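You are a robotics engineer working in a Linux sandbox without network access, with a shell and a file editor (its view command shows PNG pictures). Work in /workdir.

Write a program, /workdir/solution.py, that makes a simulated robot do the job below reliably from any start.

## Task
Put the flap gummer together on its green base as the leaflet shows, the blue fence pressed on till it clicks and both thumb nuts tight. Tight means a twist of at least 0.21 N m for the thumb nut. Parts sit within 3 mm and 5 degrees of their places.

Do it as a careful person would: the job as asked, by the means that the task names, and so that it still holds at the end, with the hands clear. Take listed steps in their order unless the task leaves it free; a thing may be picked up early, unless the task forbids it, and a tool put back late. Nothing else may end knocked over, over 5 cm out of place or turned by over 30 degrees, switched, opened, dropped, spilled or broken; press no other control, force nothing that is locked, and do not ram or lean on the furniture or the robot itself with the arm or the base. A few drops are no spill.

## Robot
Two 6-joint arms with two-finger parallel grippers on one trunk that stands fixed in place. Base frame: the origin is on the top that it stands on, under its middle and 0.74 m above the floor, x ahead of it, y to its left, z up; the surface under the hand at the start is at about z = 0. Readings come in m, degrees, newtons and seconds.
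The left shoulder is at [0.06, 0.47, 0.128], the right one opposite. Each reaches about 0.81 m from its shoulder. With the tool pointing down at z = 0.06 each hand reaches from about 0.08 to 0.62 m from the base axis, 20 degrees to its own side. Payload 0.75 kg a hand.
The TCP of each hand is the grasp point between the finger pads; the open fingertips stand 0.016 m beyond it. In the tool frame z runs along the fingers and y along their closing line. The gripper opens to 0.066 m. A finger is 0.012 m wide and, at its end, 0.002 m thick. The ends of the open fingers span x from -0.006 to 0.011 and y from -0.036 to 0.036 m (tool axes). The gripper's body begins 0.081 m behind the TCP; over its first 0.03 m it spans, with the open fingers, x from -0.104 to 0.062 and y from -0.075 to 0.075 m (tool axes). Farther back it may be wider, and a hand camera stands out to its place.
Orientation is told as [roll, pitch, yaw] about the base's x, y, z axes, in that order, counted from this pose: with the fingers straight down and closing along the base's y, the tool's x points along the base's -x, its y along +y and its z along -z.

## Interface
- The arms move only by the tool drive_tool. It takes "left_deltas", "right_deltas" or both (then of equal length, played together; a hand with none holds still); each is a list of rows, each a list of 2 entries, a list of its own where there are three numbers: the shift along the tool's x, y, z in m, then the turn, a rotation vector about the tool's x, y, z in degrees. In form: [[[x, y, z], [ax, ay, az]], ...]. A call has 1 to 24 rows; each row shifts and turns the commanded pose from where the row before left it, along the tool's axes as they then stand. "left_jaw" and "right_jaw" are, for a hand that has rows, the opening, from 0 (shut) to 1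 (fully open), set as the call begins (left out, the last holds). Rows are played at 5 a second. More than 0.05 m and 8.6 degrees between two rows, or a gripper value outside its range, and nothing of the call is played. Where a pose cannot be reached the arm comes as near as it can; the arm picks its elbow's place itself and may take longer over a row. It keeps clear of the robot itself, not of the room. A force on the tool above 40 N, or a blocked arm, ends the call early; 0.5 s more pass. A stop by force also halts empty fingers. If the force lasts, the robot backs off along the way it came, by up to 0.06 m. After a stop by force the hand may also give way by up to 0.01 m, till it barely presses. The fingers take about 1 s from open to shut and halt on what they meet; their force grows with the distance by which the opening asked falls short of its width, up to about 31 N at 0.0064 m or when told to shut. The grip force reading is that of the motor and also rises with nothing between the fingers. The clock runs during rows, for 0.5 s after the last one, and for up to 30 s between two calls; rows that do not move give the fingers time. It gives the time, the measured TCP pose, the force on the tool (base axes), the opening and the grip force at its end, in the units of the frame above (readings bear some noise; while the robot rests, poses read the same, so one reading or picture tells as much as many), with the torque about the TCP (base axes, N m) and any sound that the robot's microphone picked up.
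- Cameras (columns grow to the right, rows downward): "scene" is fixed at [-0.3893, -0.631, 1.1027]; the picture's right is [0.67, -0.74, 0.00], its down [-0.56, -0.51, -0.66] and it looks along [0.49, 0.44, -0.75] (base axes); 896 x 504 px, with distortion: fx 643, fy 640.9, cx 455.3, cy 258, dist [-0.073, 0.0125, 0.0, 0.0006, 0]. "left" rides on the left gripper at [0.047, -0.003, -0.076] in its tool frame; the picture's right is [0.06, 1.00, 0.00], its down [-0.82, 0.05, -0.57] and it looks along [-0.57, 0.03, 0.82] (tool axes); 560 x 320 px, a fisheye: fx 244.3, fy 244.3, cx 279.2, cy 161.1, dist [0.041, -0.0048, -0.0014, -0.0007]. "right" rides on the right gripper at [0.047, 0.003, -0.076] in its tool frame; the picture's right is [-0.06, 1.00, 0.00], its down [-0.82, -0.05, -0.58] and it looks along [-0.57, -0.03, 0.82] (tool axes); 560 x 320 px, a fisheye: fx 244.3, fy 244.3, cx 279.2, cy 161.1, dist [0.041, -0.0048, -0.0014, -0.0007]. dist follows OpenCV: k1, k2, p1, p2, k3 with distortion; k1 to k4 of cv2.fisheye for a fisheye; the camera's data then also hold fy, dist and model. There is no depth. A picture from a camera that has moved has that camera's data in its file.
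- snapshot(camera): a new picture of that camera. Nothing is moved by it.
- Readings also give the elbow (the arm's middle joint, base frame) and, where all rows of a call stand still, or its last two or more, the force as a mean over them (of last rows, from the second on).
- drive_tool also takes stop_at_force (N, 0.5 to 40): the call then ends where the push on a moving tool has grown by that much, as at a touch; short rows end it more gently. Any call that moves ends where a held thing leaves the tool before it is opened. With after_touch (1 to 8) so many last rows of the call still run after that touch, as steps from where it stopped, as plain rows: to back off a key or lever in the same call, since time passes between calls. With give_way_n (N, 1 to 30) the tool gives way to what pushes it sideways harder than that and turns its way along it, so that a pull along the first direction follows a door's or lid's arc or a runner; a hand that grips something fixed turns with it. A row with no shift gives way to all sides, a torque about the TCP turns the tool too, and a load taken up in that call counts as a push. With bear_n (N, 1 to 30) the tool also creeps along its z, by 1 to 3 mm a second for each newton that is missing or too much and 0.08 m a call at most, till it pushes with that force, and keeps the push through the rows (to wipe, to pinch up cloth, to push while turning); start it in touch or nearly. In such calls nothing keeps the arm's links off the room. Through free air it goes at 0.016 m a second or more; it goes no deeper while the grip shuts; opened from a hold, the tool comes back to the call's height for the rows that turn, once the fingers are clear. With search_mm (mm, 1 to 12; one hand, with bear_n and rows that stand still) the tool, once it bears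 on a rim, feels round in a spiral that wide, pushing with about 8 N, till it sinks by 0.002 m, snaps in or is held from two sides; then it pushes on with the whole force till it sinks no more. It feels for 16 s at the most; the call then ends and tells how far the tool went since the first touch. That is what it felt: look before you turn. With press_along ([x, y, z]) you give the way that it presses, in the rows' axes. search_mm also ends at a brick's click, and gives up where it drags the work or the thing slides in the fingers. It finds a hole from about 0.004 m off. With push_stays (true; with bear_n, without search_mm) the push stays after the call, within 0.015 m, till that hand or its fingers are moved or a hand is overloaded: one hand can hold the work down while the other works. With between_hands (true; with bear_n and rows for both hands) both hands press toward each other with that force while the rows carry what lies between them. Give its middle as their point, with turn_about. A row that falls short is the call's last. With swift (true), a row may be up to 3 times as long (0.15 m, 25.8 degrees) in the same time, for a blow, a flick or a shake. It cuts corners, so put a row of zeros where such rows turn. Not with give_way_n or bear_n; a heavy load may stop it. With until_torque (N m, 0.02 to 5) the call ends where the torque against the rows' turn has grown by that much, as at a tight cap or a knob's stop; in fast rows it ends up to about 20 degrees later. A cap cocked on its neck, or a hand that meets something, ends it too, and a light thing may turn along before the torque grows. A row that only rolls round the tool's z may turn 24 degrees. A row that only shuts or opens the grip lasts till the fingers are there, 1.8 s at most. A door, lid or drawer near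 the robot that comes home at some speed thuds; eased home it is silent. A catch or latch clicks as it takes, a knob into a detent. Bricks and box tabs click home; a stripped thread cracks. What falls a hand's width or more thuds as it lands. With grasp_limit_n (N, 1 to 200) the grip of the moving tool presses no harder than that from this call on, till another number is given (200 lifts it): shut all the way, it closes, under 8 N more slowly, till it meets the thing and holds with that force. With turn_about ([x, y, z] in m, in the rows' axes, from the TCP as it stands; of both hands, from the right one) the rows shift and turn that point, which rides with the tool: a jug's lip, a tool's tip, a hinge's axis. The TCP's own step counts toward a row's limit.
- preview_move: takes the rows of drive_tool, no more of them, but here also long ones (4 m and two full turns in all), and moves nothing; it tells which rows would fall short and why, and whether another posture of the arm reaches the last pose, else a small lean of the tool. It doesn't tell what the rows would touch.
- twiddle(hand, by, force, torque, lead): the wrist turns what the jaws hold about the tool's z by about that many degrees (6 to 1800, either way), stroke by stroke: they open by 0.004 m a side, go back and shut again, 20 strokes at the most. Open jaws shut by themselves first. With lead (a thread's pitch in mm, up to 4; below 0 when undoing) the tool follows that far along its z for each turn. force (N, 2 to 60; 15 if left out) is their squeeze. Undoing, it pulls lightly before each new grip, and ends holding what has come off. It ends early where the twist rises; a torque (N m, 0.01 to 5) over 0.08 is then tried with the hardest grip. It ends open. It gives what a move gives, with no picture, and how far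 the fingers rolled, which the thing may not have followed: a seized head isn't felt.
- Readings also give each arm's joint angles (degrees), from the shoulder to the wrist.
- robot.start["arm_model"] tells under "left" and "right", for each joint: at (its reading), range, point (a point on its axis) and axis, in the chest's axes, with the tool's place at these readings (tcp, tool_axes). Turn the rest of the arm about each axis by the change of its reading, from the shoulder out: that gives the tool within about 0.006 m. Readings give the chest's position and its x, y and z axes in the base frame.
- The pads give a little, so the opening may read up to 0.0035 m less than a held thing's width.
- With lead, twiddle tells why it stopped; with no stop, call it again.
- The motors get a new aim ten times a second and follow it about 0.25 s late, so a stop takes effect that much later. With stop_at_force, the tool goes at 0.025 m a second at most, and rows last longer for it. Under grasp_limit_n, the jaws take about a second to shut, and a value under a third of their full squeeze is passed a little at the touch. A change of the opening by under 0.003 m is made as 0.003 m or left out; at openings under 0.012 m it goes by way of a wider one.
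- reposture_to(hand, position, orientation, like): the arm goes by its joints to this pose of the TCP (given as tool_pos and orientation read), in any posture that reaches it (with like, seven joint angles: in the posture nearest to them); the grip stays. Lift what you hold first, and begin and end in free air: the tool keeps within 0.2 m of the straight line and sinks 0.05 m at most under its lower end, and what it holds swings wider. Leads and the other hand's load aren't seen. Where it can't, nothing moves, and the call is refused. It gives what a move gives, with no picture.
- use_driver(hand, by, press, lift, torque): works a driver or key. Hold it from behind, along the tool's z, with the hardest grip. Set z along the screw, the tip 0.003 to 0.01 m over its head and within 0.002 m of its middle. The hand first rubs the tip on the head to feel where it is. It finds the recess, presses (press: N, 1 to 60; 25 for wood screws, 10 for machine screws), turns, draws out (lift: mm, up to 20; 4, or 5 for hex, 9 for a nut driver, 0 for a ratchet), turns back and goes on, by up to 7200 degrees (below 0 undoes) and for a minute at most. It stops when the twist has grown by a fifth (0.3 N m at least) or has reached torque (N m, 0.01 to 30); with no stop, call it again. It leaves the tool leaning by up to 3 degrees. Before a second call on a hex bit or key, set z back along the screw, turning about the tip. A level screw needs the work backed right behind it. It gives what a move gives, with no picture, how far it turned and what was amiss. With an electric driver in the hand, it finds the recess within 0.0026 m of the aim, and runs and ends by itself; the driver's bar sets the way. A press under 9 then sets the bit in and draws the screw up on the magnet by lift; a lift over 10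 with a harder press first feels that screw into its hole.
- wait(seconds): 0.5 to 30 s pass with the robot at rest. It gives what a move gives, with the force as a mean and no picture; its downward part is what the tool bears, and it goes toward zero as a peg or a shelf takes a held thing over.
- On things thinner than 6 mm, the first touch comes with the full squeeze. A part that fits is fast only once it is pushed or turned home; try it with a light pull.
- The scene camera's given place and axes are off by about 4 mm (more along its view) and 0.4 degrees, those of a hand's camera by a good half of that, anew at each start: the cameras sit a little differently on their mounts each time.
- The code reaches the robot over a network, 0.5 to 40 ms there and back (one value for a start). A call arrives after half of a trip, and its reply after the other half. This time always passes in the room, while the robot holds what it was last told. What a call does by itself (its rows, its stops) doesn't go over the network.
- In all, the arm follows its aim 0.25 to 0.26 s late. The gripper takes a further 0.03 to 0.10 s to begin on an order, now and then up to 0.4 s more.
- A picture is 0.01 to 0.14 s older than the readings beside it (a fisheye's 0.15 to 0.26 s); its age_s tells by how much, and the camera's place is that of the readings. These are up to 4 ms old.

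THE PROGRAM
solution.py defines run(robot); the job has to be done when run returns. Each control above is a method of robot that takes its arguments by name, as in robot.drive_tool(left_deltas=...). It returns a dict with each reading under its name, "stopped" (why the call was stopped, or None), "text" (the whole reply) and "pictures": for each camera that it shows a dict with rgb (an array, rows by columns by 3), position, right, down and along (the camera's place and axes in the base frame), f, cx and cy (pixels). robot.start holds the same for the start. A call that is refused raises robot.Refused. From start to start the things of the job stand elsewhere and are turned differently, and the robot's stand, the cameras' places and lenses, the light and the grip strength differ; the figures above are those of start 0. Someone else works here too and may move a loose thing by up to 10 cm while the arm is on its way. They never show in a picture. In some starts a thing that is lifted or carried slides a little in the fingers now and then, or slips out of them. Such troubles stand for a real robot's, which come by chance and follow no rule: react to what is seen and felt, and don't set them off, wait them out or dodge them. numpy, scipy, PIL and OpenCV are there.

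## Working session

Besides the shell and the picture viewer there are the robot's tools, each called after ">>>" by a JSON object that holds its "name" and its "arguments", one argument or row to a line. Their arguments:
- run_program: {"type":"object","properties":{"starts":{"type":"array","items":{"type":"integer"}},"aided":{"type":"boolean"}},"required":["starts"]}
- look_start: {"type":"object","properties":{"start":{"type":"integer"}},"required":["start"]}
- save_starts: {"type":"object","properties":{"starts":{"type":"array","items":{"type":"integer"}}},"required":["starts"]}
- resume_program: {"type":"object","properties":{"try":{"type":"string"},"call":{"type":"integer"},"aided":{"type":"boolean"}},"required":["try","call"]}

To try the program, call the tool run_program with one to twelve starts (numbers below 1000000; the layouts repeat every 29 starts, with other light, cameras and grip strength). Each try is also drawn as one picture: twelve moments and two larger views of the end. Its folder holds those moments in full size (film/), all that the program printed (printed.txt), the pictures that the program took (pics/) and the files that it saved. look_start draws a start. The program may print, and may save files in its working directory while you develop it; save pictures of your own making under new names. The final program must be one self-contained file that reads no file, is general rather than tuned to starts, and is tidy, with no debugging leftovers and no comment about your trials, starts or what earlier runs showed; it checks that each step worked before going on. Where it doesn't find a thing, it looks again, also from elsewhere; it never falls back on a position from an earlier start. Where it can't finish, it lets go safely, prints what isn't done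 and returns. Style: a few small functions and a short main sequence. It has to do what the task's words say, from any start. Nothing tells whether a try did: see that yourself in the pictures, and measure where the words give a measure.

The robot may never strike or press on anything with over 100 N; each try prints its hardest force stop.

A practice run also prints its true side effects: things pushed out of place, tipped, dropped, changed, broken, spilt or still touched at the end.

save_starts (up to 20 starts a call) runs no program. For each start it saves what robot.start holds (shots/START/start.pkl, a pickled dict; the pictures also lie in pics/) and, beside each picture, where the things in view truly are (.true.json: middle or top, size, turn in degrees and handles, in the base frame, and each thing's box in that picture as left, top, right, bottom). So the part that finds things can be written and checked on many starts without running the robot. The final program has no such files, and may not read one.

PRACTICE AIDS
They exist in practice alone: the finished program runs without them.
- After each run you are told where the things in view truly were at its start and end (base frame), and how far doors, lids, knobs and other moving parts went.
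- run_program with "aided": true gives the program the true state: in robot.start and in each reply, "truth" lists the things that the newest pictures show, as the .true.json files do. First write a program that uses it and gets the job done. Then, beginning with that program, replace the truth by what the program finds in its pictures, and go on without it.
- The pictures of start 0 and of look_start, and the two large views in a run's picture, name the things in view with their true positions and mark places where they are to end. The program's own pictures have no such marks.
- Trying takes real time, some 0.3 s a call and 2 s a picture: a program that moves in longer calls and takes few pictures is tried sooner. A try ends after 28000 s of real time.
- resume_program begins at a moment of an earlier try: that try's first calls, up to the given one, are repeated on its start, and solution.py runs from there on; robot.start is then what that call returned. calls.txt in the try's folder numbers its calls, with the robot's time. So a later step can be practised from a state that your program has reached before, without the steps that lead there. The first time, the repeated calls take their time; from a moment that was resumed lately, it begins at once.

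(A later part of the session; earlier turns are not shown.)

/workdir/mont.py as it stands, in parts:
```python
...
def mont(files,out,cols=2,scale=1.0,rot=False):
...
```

View /workdir/v/a.png

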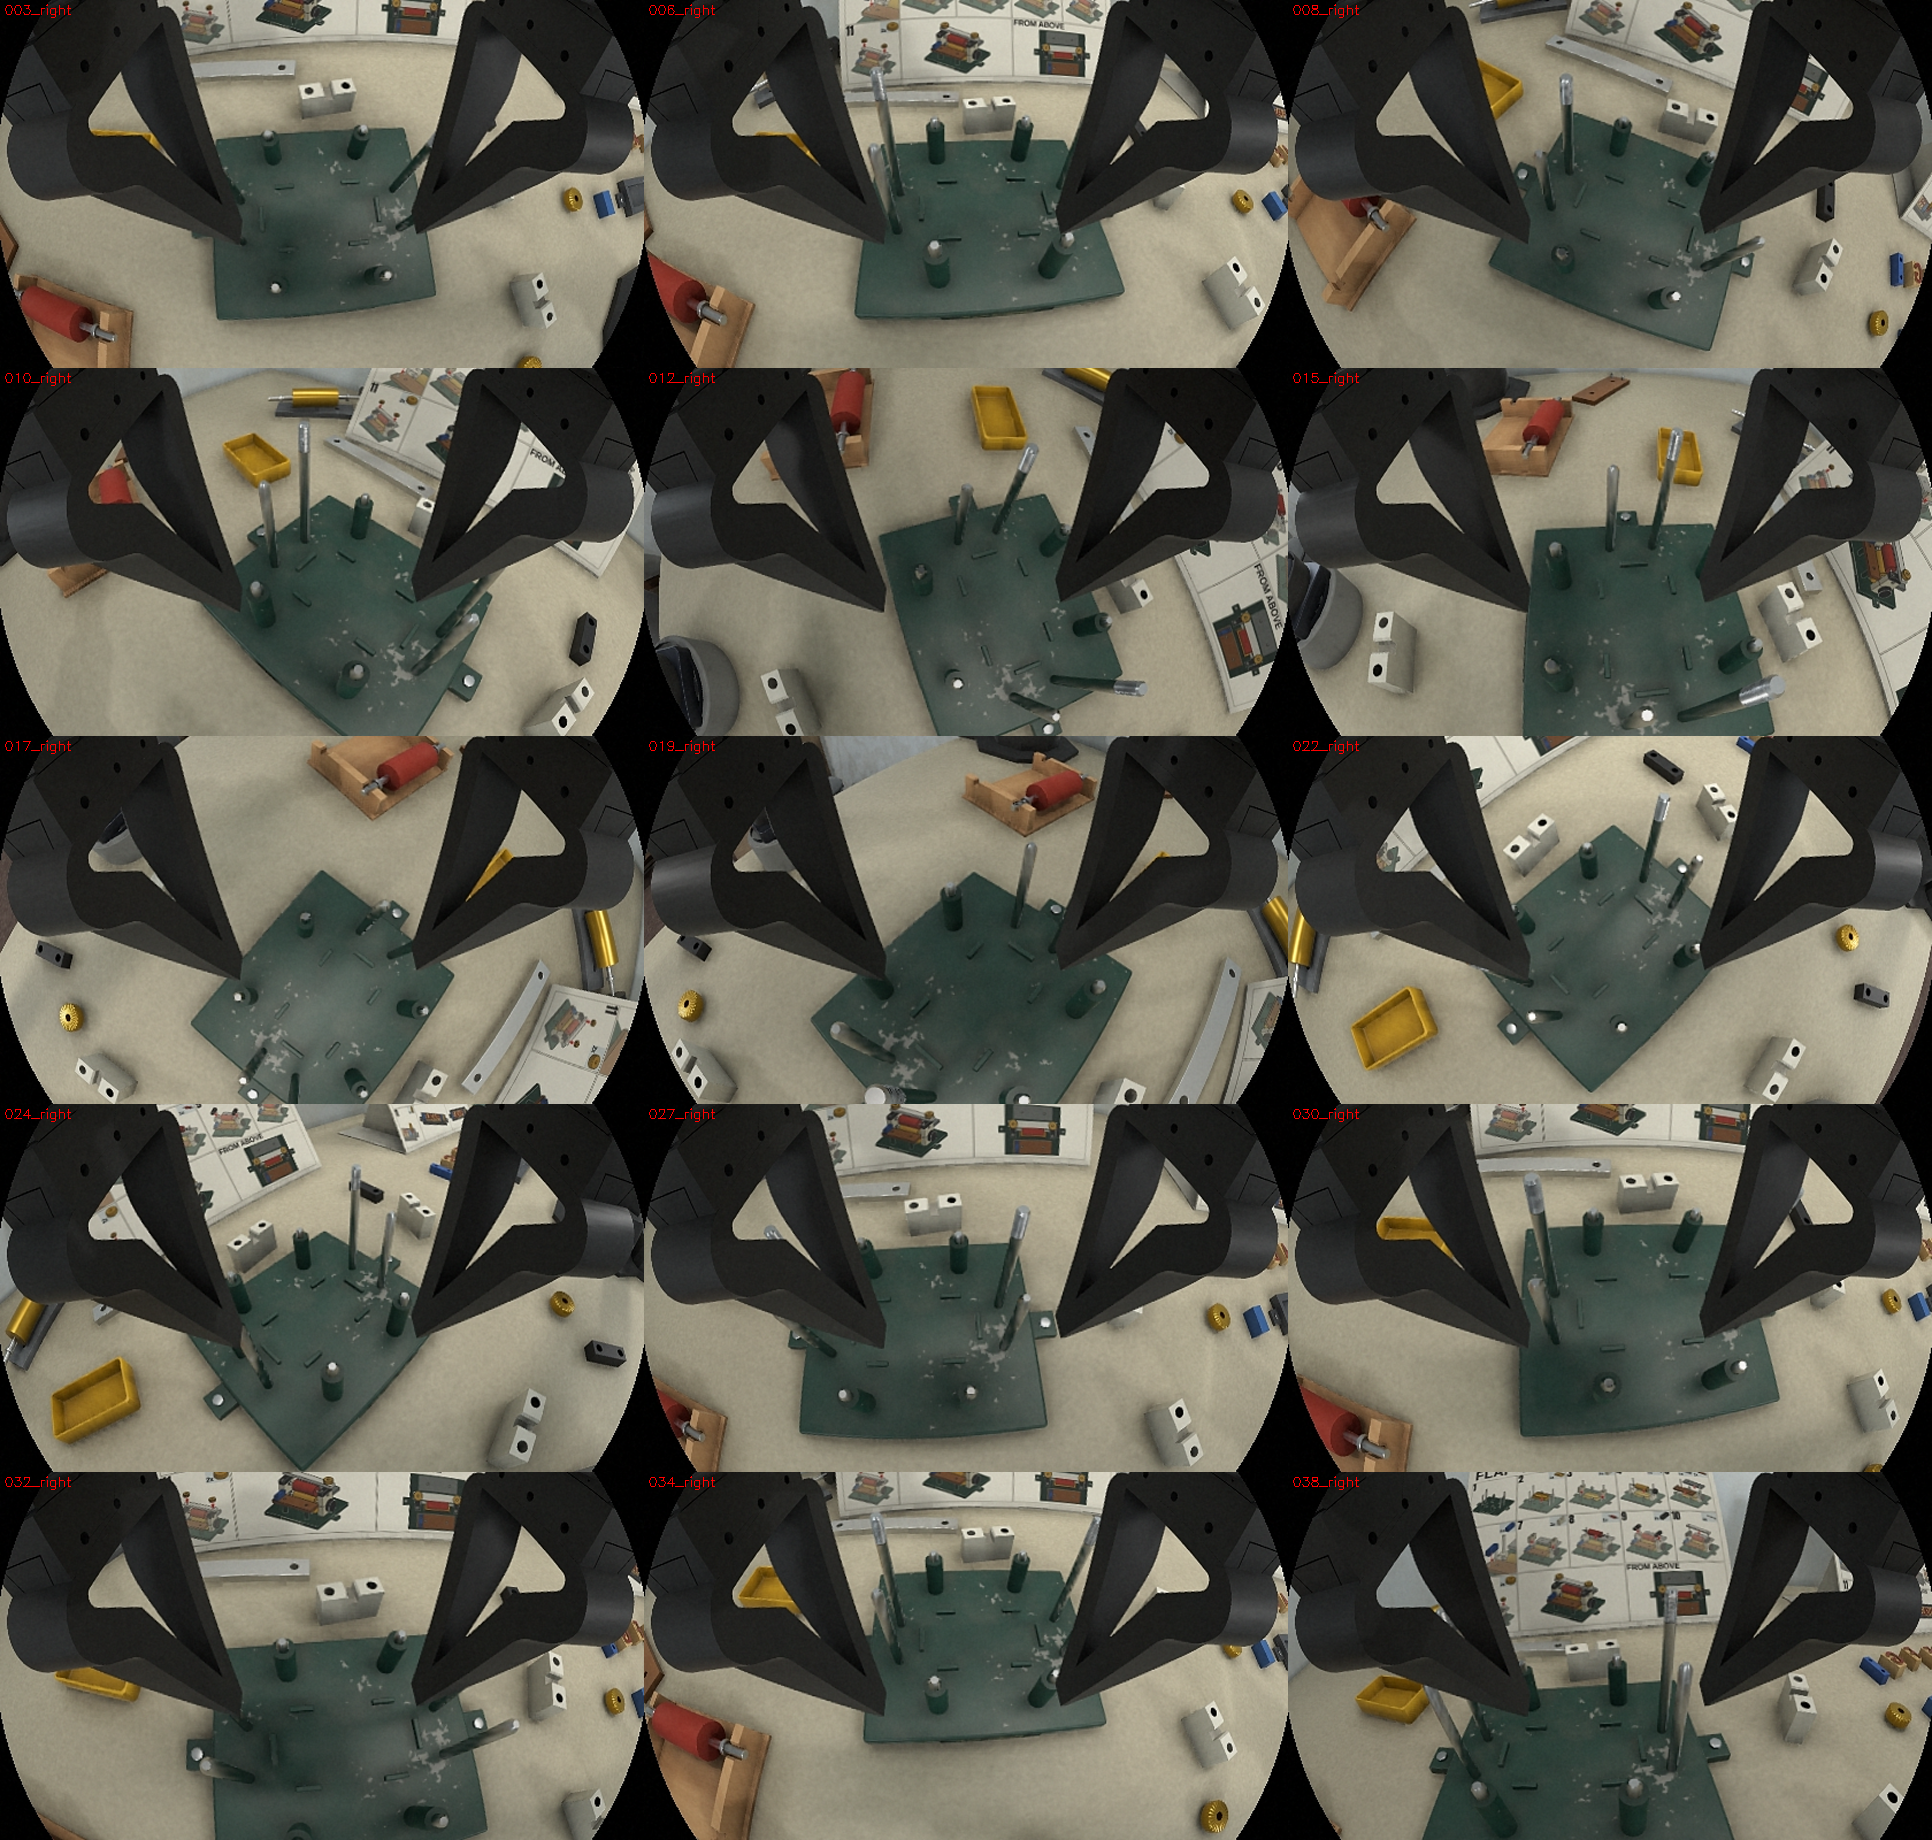

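View /workdir/v/b.png

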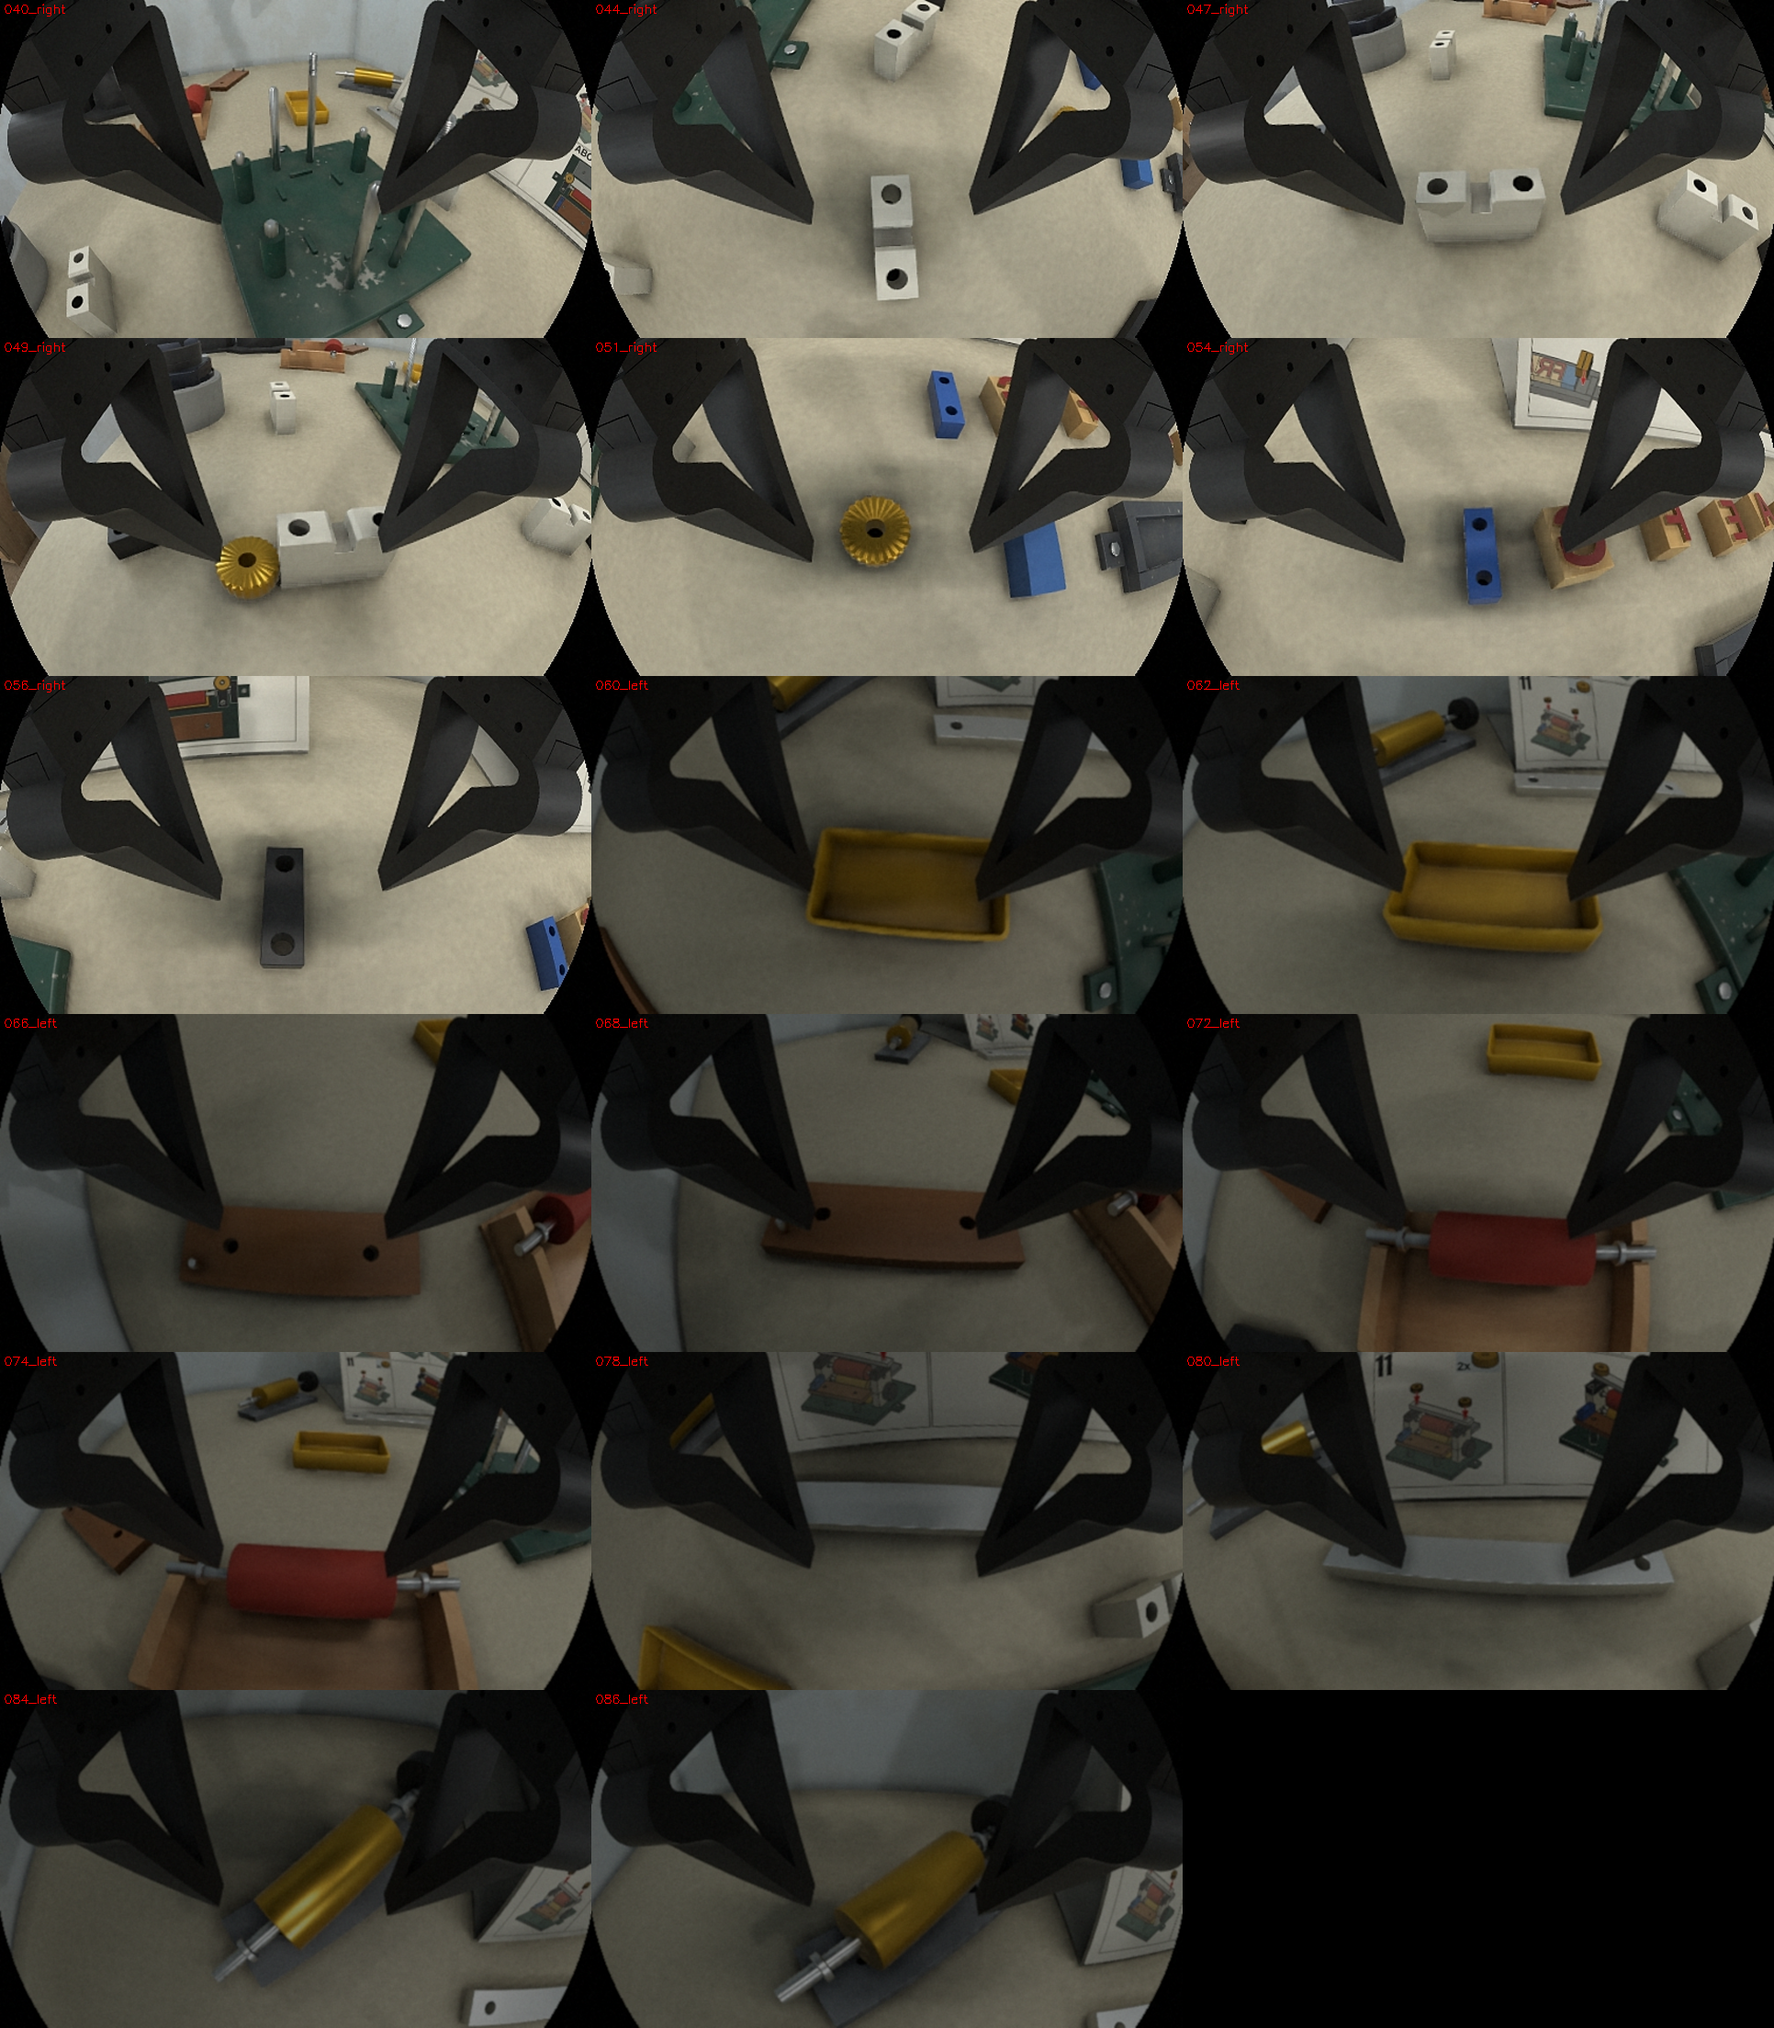

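View /workdir/runs/005_start0/film.png

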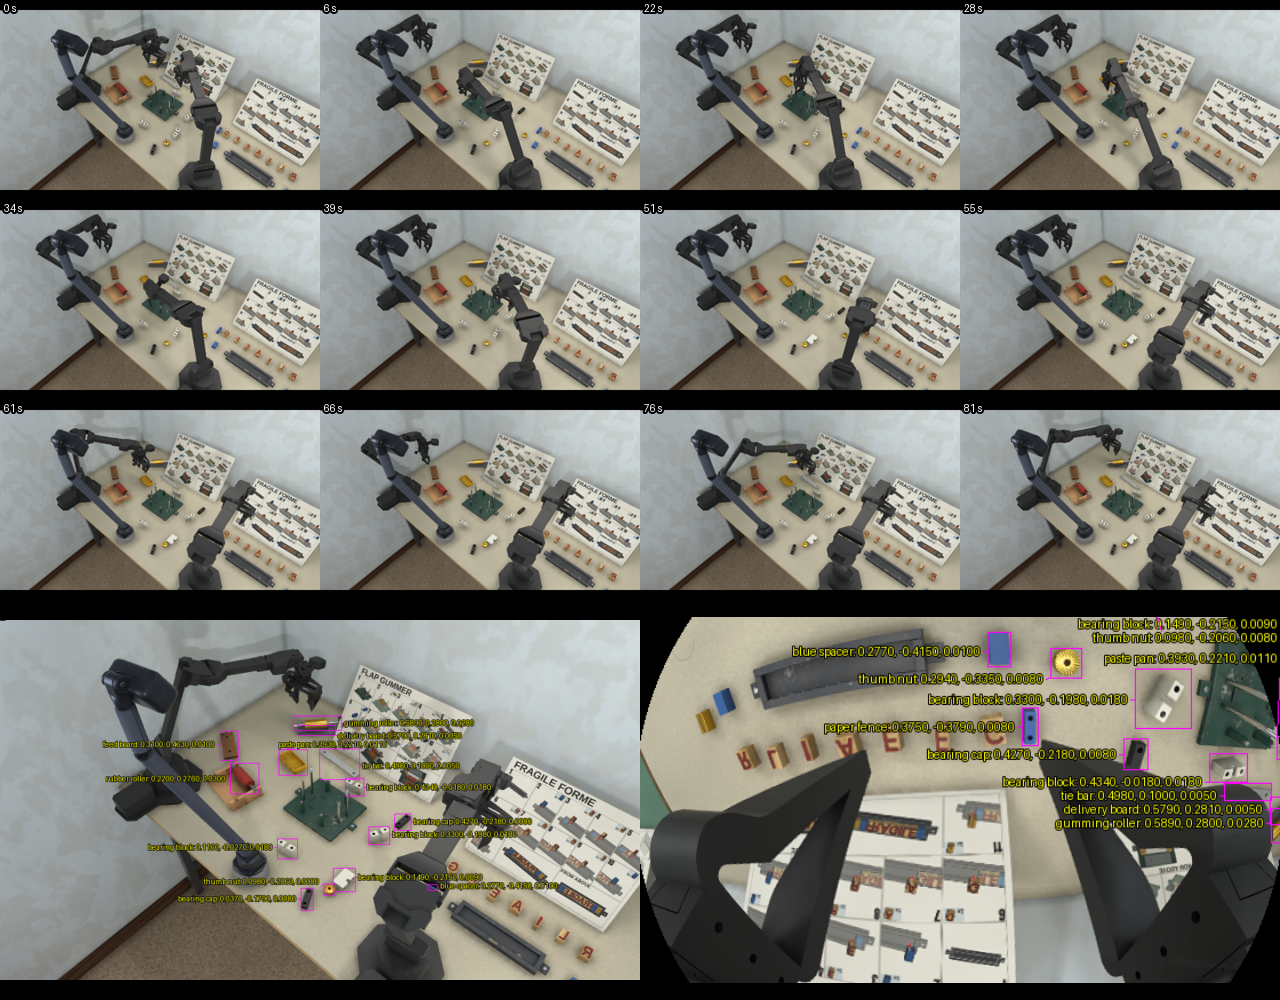

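```bash
cd /workdir; cat > geo0.py <<'EOF'
import numpy as np, pickle, cv2
from scipy.spatial.transform import Rotation as Rot
from scipy.optimize import least_squares
LOG=pickle.load(open('runs/005_start0/log.pkl','rb'))
def proj(pic,Xc):
    r=np.hypot(Xc[...,0],Xc[...,1]); th=np.arctan2(r,Xc[...,2]); k=pic['dist']; t2=th*th
    s=th*(1+t2*(k[0]+t2*(k[1]+t2*(k[2]+t2*k[3]))))/np.maximum(r,1e-9)
    return np.stack([pic['f']*s*Xc[...,0]+pic['cx'],pic['fy']*s*Xc[...,1]+pic['cy']],-1)
def camR(p): 
    u,_,v=np.linalg.svd(np.array([p['right'],p['down'],p['along']]).T); return u@v
obs={0:dict(cFL=(217,141),cFR=(403,128),cNR=(436,293),cNL=(216,317),pFL=(269,133),pFR=(362,128),pNL=(275,288),pNR=(387,274)),
1:dict(cNL=(856,312),cNR=(1123,291),cFR=(1064,141),pFL=(935,121),pFR=(1025,119),pNL=(935,245),pNR=(1068,237),lL=(877,72),sL=(875,147)),
5:dict(sL=(1613,467),sLb=(1611,549),lL=(1674,432),lLb=(1657,547),pNL=(1555,545),pNR=(1550,665),pFR=(1757,640),sR=(1647,715),lR=(1777,686),lRb=(1683,715),cNL=(1533,529),cFL=(1711,525)),
13:dict(cNL=(865,1739),cNR=(1106,1722),cFR=(1062,1570),pNL=(934,1680),pFL=(933,1556),pFR=(1021,1556),lL=(876,1515),sL=(876,1590),lR=(1097,1516)),
10:dict(cNL=(800,1432),cNR=(1047,1424),cFR=(1024,1244),pNL=(842,1394),pNR=(971,1392),pFR=(960,1235),lR=(1022,1210),lRb=(1001,1305),sR=(1026,1296),sRb=(1006,1347)),
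14:dict(lR=(1671,1590),lRb=(1665,1732),sR=(1686,1664),sRb=(1672,1768),pNL=(1477,1784),pNR=(1634,1782),pFR=(1617,1657))}
def pts(g):
    hx,hy,pf,pn,py,pzf,pzn,lx,sx,ly,lz,sz=g; d={}
    for s,n in((1,'L'),(-1,'R')):
        d['cF'+n]=(hx,s*hy,.01);d['cN'+n]=(-hx,s*hy,.01);d['pF'+n]=(pf,s*py,pzf);d['pN'+n]=(pn,s*py,pzn)
        d['l'+n]=(lx,s*ly,lz);d['s'+n]=(sx,s*ly,sz);d['l'+n+'b']=(lx,s*ly,.01);d['s'+n+'b']=(sx,s*ly,.01)
    return d
ids=list(obs)
def res(x):
    P=pts(x[:12]);B=Rot.from_euler('z',x[14]).as_matrix();out=[]
    for j,i in enumerate(ids):
        p=LOG[i]['pic'];e=x[15+6*j:21+6*j];R=Rot.from_rotvec(e[3:]).as_matrix()@camR(p);c=p['position']+e[:3]
        for k,(u,v) in obs[i].items():
            uv=np.array([559-((u%644+.5)/1.15-.5),319-((v%368+.5)/1.15-.5)])
            out+=list(proj(p,(B@P[k]+[x[12],x[13],0]-c)@R)-uv)
        out+=list(e[:3]/.01)+list(e[3:]/.1)
    return np.array(out)
x0=np.r_[.09,.09,.055,-.055,.04,.05,.05,.018,-.018,.076,.12,.09,.28,.02,0,np.zeros(6*len(ids))]
s=least_squares(res,x0,x_scale=.01)
np.set_printoptions(precision=4,suppress=True)
print(s.x[:15],np.std(s.fun));e=s.x[15:].reshape(-1,6);print(np.c_[e[:,:3]*1000,np.degrees(e[:,3:])].round(1))
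pickle.dump((ids,s.x),open('geo0.pkl','wb'))
EOF
python3 geo0.py; python3 - <<'EOF'
import cv2,numpy as np
def crop(n,x0,y0,w,h,k=4,g=1.0):
    im=cv2.rotate(cv2.imread(f'/workdir/runs/005_start0/pics/{n}.png'),cv2.ROTATE_180)[y0:y0+h,x0:x0+w]
    im=(255*(im/255.)**g).astype(np.uint8)
    return cv2.resize(im,None,fx=k,fy=k,interpolation=cv2.INTER_CUBIC)
cv2.imwrite('/workdir/v/a.png',np.hstack([crop('040_right',190,40,240,280,3.5,.7),crop('038_right',130,40,280,280,3.5,.7)]))
EOF
```

```text
[ 0.0861  0.0993  0.0611 -0.0601  0.0396  0.0569  0.0615  0.0204 -0.0177
  0.0718  0.1266  0.0991  0.3138 -0.003   0.0103] 0.9165777624113292
[[-2.3  2.6 -4.7 -2.3 -2.1 -1.8]
 [ 0.3  1.3  3.2 -0.6 -2.1 -0.2]
 [ 2.1 -1.2  3.3 -1.8 -1.3 -0.5]
 [-1.3 -0.2 -1.2 -0.7 -2.8 -0.6]
 [ 1.1 -2.4 -2.  -0.3 -2.5  0.5]
 [ 0.2 -0.1  1.3  0.7 -2.7  1.2]]
```

View /workdir/v/a.png

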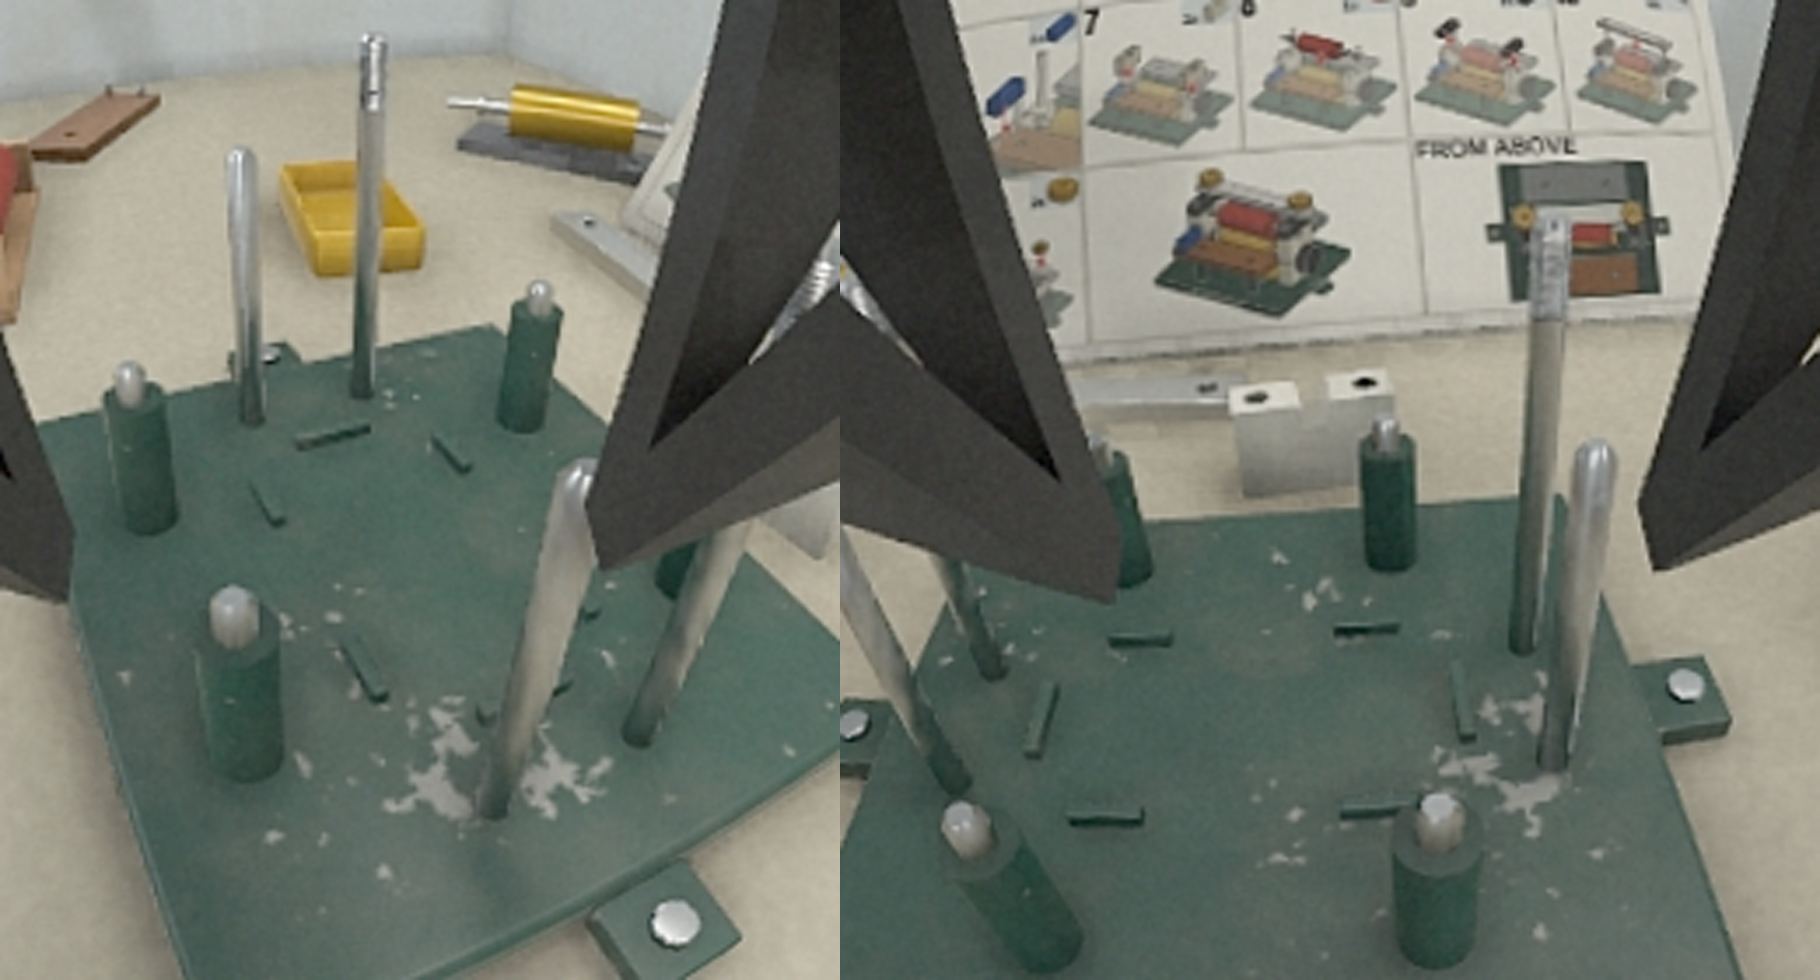

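```bash
mkdir -p /workdir/src; cd /workdir; cat > src/a_geometry.py <<'EOF'
import cv2
import numpy as np
from scipy.spatial.transform import Rotation

MM = 1e-3
DEG = np.pi / 180
UP = np.array([0.0, 0.0, 1.0])
inv = np.linalg.inv
norm = np.linalg.norm


# ---------------------------------------------------------------- poses

def pose(shift=(0, 0, 0), turn=(0, 0, 0)):
    """A 4 x 4 pose from a shift and a rotation vector."""
    T = np.eye(4)
    T[:3, :3] = cv2.Rodrigues(np.array(turn, float))[0]
    T[:3, 3] = shift
    return T


def flat(x=0.0, y=0.0, z=0.0, yaw=0.0):
    return pose((x, y, z), (0, 0, yaw))


def step(d):
    return pose(d[:3], d[3:])


def vector(T):
    """Shift and rotation vector of a pose, as six numbers."""
    return np.r_[T[:3, 3], Rotation.from_matrix(T[:3, :3]).as_rotvec()]


def apply(T, points):
    return points @ T[:3, :3].T + T[:3, 3]


def unit(v):
    return v / np.maximum(norm(v, axis=-1, keepdims=True), 1e-12)


def heading(T):
    return np.arctan2(T[1, 0], T[0, 0])


def wrap(angle):
    return (angle + np.pi) % (2 * np.pi) - np.pi


# ---------------------------------------------------------------- shapes

def box(x0, x1, y0, y1, z0, z1, colour):
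    ring = np.array([[x0, y0], [x1, y0], [x1, y1], [x0, y1]], float)
    return np.c_[ring, [z0] * 4], np.c_[ring, [z1] * 4], colour


def rod(x, y, z0, z1, r, colour, r1=None):
    """An upright cylinder or cone."""
    a = np.linspace(0, 2 * np.pi, 24 if r > 6 else 16, endpoint=False)
    ring = np.c_[np.cos(a), np.sin(a)] * (1 + 3.3 / len(a) ** 2)
    return np.c_[ring * r + [x, y], a * 0 + z0], np.c_[ring * (r1 or r) + [x, y], a * 0 + z1], colour


def drum(y0, y1, r, colour):
    """A cylinder that lies along y."""
    low, high, _ = rod(0, 0, y0, y1, r, colour)
    return low[:, [1, 2, 0]], high[:, [1, 2, 0]], colour


def hole(x, y, z, r):
    return rod(x, y, z - 0.05, z + 0.05, r, 'hole')


class Shape:
    """Convex solids, each given in mm by two rings of corners and a colour."""

    def __init__(self, *solids):
        normals, offsets, ends, sides, self.first, owner = [], [], [], [], [], []
        for index, (low, high, _) in enumerate(solids):
            low, high = np.array(low) * MM, np.array(high) * MM
            n, k = len(low), len(owner)
            i = np.arange(n)
            j = np.roll(i, -1)
            caps = [np.cross(r - r[0], r[j] - r[0]).sum(0) for r in (low, high)]
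            facing = unit(np.vstack([np.cross(high[j] - low, high - low[j]), caps]))
            middles = np.vstack([(low + high + low[j] + high[j]) / 4, low.mean(0), high.mean(0)])
            facing *= np.sign(((middles - middles[-2:].mean(0)) * facing).sum(1))[:, None]
            normals.append(facing)
            offsets.append((middles * facing).sum(1))
            ends.append(np.stack([np.vstack([low, high, low]), np.vstack([low[j], high[j], high])], 1))
            sides.append(k + np.c_[np.r_[i, i, i], np.r_[i * 0 + n, i * 0 + n + 1, np.roll(i, 1)]])
            self.first.append(k)
            owner += [index] * (n + 2)
        self.normals, self.offsets = np.vstack(normals), np.concatenate(offsets)
        self.ends, self.sides, self.owner = np.vstack(ends), np.vstack(sides), np.array(owner)
        self.colours = [solid[2] for solid in solids]
        self.crease = self.normals[self.sides].prod(1).sum(1) < 0.8
        self.low, self.high = self.ends.min((0, 1)), self.ends.max((0, 1))

    def cast(self, eye, rays):
        """Distance along each ray to the shape (inf for a miss), and the face that it meets."""
        depth, face = np.full(len(rays), np.inf), np.zeros(len(rays), int)
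        rays = np.where(abs(rays) < 1e-9, 1e-9, rays)
        bounds = (np.array([self.low, self.high]) - eye)[:, None] / rays
        near = np.flatnonzero(bounds.min(0).max(1) < bounds.max(0).min(1))
        slope = (rays[near] @ self.normals.T).astype(np.float32) + np.float32(1e-12)
        t = (self.offsets - self.normals @ eye).astype(np.float32) / slope
        entering = np.where(slope < 0, t, -np.inf)
        enter = np.maximum.reduceat(entering, self.first, axis=1)
        leave = np.minimum.reduceat(np.where(slope > 0, t, np.inf), self.first, axis=1)
        enter[(enter > leave) | (enter < 0)] = np.inf
        depth[near] = enter.min(1)
        face[near] = np.where(self.owner == enter.argmin(1)[:, None], entering, -np.inf).argmax(1)
        return depth, face

    def outline(self, eye):
        """Numbers of the edges that can show from this eye: creases and silhouettes."""
        front = (self.normals @ eye > self.offsets)[self.sides]
        return np.flatnonzero((self.crease & front.any(1)) | (front[:, 0] != front[:, 1]))

EOF
cat > dev.py <<'EOF'
"""development helpers"""
import sys,pickle,cv2,numpy as np,glob,json
sys.path.insert(0,'/workdir')
np.set_printoptions(precision=3,suppress=True,linewidth=170)
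def load(*names):
    g={}
    for n in names:
        f=glob.glob(f'/workdir/src/{n}*.py')[0]
        exec(compile(open(f).read(),f,'exec'),g)
    return g
EOF
cat > cal0.py <<'EOF'
from dev import *
globals().update(load('a_'))
from scipy.optimize import least_squares
from scipy.ndimage import map_coordinates
class Cam:
    def __init__(s,p):
        s.p=p; s.rgb=p['rgb']; u,_,v=np.linalg.svd(np.array([p['right'],p['down'],p['along']]).T)
        s.T=np.eye(4); s.T[:3,:3]=u@v; s.T[:3,3]=p['position']
        s.img=cv2.GaussianBlur(s.rgb.astype(np.float32),(0,0),0.7)
        s.K=np.array([[p['f'],0,p['cx']],[0,p['fy'],p['cy']],[0,0,1]])
    def proj(s,X):
        p=s.p;r=np.hypot(X[...,0],X[...,1]); th=np.arctan2(r,X[...,2]); k=p['dist']; t2=th*th
        q=th*(1+t2*(k[0]+t2*(k[1]+t2*(k[2]+t2*k[3]))))/np.maximum(r,1e-9)
        return np.stack([p['f']*q*X[...,0]+p['cx'],p['fy']*q*X[...,1]+p['cy']],-1)
    def rays(s,uv):
        p=s.p;m=(uv-[p['cx'],p['cy']])/[p['f'],p['fy']];d=norm(m,axis=-1)+1e-9;th=d.copy();k=p['dist']
        for _ in range(6):
            t2=th*th; th=d/(1+t2*(k[0]+t2*(k[1]+t2*(k[2]+t2*k[3]))))
        return np.concatenate([m*(np.sin(th)/d)[...,None],np.cos(th)[...,None]],-1)
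FM=np.zeros((320,560),np.uint8)
for poly in ([(0,0),(175,0),(218,185),(214,218),(100,180),(0,185)],[(560,0),(400,0),(350,185),(355,212),(460,175),(560,175)]):
    cv2.fillPoly(FM,[np.array(poly)],1)
FM=FM[::-1,::-1]
def samples(cam,sh,T,others=(),gap=2.5,fm=FM):
    eye=inv(T)[:3,3]; e=sh.outline(eye); E=apply(T,sh.ends[e]); uv=cam.proj(E); L=norm(uv[:,1]-uv[:,0],axis=1)
    c=np.r_[0,np.cumsum(L)]; t=np.arange(gap/2,c[-1],gap); i=np.searchsorted(c,t)-1; f=(t-c[i])/L[i]; e=e[i]
    X=apply(T,sh.ends[e,0]*(1-f[:,None])+sh.ends[e,1]*f[:,None]); uv=cam.proj(X)
    tg=unit(cam.proj(X+1e-3*(E[i,1]-E[i,0]))-uv); n=tg[:,::-1]*[1,-1]
    d0,_=sh.cast(eye,unit(X)@T[:3,:3]); ok=d0>norm(X,axis=1)-0.0012
    for s2,T2 in others:
        d,_=s2.cast(inv(T2)[:3,3],unit(X)@T2[:3,:3]); ok&=d>norm(X,axis=1)-0.0012
    side=[sh.cast(eye,cam.rays(uv+k*n)@T[:3,:3]) for k in(-1,1)]
    col=np.array(sh.colours)[sh.owner]
    same=np.isfinite(side[0][0])&np.isfinite(side[1][0])&(col[side[0][1]]==col[side[1][1]])&((sh.normals[side[0][1]]*sh.normals[side[1][1]]).sum(1)>0.7)
    ok&=~same&(np.isfinite(side[0][0])|np.isfinite(side[1][0]))
    ui=uv.round().astype(int); ok&=(ui[:,0]>3)&(ui[:,0]<556)&(ui[:,1]>3)&(ui[:,1]<316)&(norm(uv-[280,160],axis=1)<272)
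    ok[ok]&=fm[ui[ok,1],ui[ok,0]]==0
    return e[ok],f[ok],uv[ok],n[ok]
def match(cam,uv,n,L):
    t=np.arange(-L-1,L+1.01,.5); P=uv[:,None]+t[None,:,None]*n[:,None]; tg=n[:,::-1]*[1,-1]
    pr=sum(cv2.remap(cam.img,(P+k*tg[:,None]).astype(np.float32),None,cv2.INTER_CUBIC) for k in(-1,0,1))/3
    g=norm(pr[:,2:]-pr[:,:-2],axis=2); t=t[1:-1]
    pk=(g[:,1:-1]>=g[:,:-2])&(g[:,1:-1]>g[:,2:]); sc=pk*np.sqrt(g[:,1:-1])*np.exp(-.5*(t[1:-1]/L*1.3)**2)
    j=sc.argmax(1)+1; r=np.arange(len(j)); a,b,c=g[r,j-1],g[r,j],g[r,j+1]
    off=t[j]+.25*(a-c)/np.minimum(a-2*b+c,-1e-6)
    w=(sc.max(1)>0)*np.clip(b/12,0,1)*(b>2.5)
    return uv+np.clip(off,-L,L)[:,None]*n,w
def draw(cam,items,k=3,crop=None,g=.7,fm=FM):
    im=cv2.resize((255*(cam.rgb[...,::-1]/255.)**g).astype(np.uint8),None,fx=k,fy=k,interpolation=cv2.INTER_CUBIC); al=[]
    for j,(sh,T) in enumerate(items):
        e,f,uv,n=samples(cam,sh,T,others=items[:j]+items[j+1:],gap=2,fm=fm); al.append(uv)
        for p in (uv+.5)*k-.5: cv2.circle(im,tuple((p*16).round().astype(int)),12,(0,0,255),-1,cv2.LINE_AA,4)
    if crop is not None:
        al=np.vstack(al); lo=np.maximum(al.min(0)-crop,0).astype(int)*k; hi=(al.max(0)+crop).astype(int)*k; im=im[lo[1]:hi[1],lo[0]:hi[0]]
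    return cv2.rotate(im,cv2.ROTATE_180)
def calib(make,g,fixed,cams,Ts,Ls=(6,4,3,2,2),free_from=1,prior=None,verbose=True):
    keys=[k for k in g if k not in fixed]; g=dict(g); Ts=list(Ts)
    for it,L in enumerate(Ls):
        sh=make(**g); rowsJ=[];rowsr=[]; ks=keys if it>=free_from else []
        shs=[make(**{**g,k:g[k]+.05}) for k in ks]; M=len(ks)+6*len(cams)
        for ci,(cam,T) in enumerate(zip(cams,Ts)):
            e,f,uv,n=samples(cam,sh,T); q,w=match(cam,uv,n,L); r=((q-uv)*n).sum(1)
            pt=lambda s:s.ends[e,0]*(1-f[:,None])+s.ends[e,1]*f[:,None]
            J=np.zeros((len(e),M))
            for a,s2 in enumerate(shs): J[:,a]=((cam.proj(apply(T,pt(s2)))-uv)*n).sum(1)/.05
            for a in range(6):
                d=np.zeros(6);d[a]=1e-5; J[:,len(ks)+6*ci+a]=((cam.proj(apply(T@step(d),pt(sh)))-uv)*n).sum(1)/1e-5
            rowsJ.append(J);rowsr.append(np.c_[r,w])
        J=np.vstack(rowsJ);r,w=np.vstack(rowsr).T; x=np.zeros(M)
        P=np.diag(np.r_[[1/.7**2]*len(ks),np.tile(np.r_[[1/.003**2]*3,[1/.03**2]*3],len(cams))])
        for _ in range(8):
            ww=w/(1+((r-J@x)/(L/4))**2); x=np.linalg.solve(J.T@(J*ww[:,None])+P,J.T@(ww*r))
        for a,k in enumerate(ks): g[k]+=x[a]
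        Ts=[T@step(x[len(ks)+6*i:len(ks)+6*i+6]) for i,T in enumerate(Ts)]
    if verbose: print({k:round(float(v),2) for k,v in g.items()},'med',np.median(abs(r[w>0])).round(2))
    return g,Ts
def base(hx,hy,h,px,py,sr,sf,sn,pr,ph,lx,ly,lr,lz,sz,tx,ty,th,ry,rx,rh,ra,rb,rc,rw):
    S=[box(-hx,hx,-hy,hy,0,h,'green')]
    for s in(1,-1):
        S+=[box(-tx,tx,s*(hy-1),s*ty,0,th,'green')]
        for x,z in((px,sf),(-px,sn)):
            S+=[rod(x,s*py,h,z,sr,'green'),rod(x,s*py,z,z+ph-2,pr,'steel'),rod(x,s*py,z+ph-2,z+ph,pr,'steel',pr-1.3)]
        S+=[rod(lx,s*ly,h,lz,lr,'steel'),rod(-lx,s*ly,h,sz-2.5,lr,'steel'),rod(-lx,s*ly,sz-2.5,sz,lr,'steel',lr-1.5)]
        S+=[box(-rc,rc,s*ry,s*(ry+rw),h,h+rh,'green')]+[box(t*rx,t*(rx+rw),s*ra,s*rb,h,h+rh,'green') for t in(1,-1)]
    return Shape(*S)
if __name__=='__main__':
    LOG=pickle.load(open('runs/005_start0/log.pkl','rb')); ids,x=pickle.load(open('geo0.pkl','rb'))
    B=flat(x[12],x[13],0,x[14]); cams=[Cam(LOG[i]['pic']) for i in ids]; Ts=[]
    for j,c in enumerate(cams):
        e=x[15+6*j:21+6*j]; T=c.T.copy(); T[:3,:3]=pose(turn=e[3:])[:3,:3]@T[:3,:3]; T[:3,3]+=e[:3]; Ts.append(inv(T)@B)
    g=dict(hx=86,hy=99.5,h=10,px=60.5,py=40,sr=7,sf=47,sn=51,pr=3,ph=10,lx=19,ly=72,lr=3.5,lz=126,sz=99,tx=11,ty=122,th=6,ry=52,rx=27,rh=3,ra=22,rb=38,rc=12,rw=3)
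    g,Ts=calib(base,g,['py'],cams,Ts,Ls=(6,5,5,4,4,3,3,2,2,2,2))
    pickle.dump((g,Ts),open('cal0.pkl','wb'))
    from mont import mont
    mont([draw(cams[i],[(base(**g),Ts[i])],crop=10) for i in(2,5)],'v/a.png',2)
EOF
python3 cal0.py
```

```text
{'hx': 87.24, 'hy': 98.9, 'h': 10.89, 'px': 60.02, 'py': 40.0, 'sr': 7.78, 'sf': 51.18, 'sn': 50.39, 'pr': 3.81, 'ph': 8.81, 'lx': 19.03, 'ly': 72.15, 'lr': 3.91, 'lz': 125.7, 'sz': 98.62, 'tx': 11.81, 'ty': 121.71, 'th': 7.04, 'ry': 51.32, 'rx': 27.51, 'rh': 4.59, 'ra': 22.16, 'rb': 39.91, 'rc': 11.42, 'rw': 2.91} med 0.25
```

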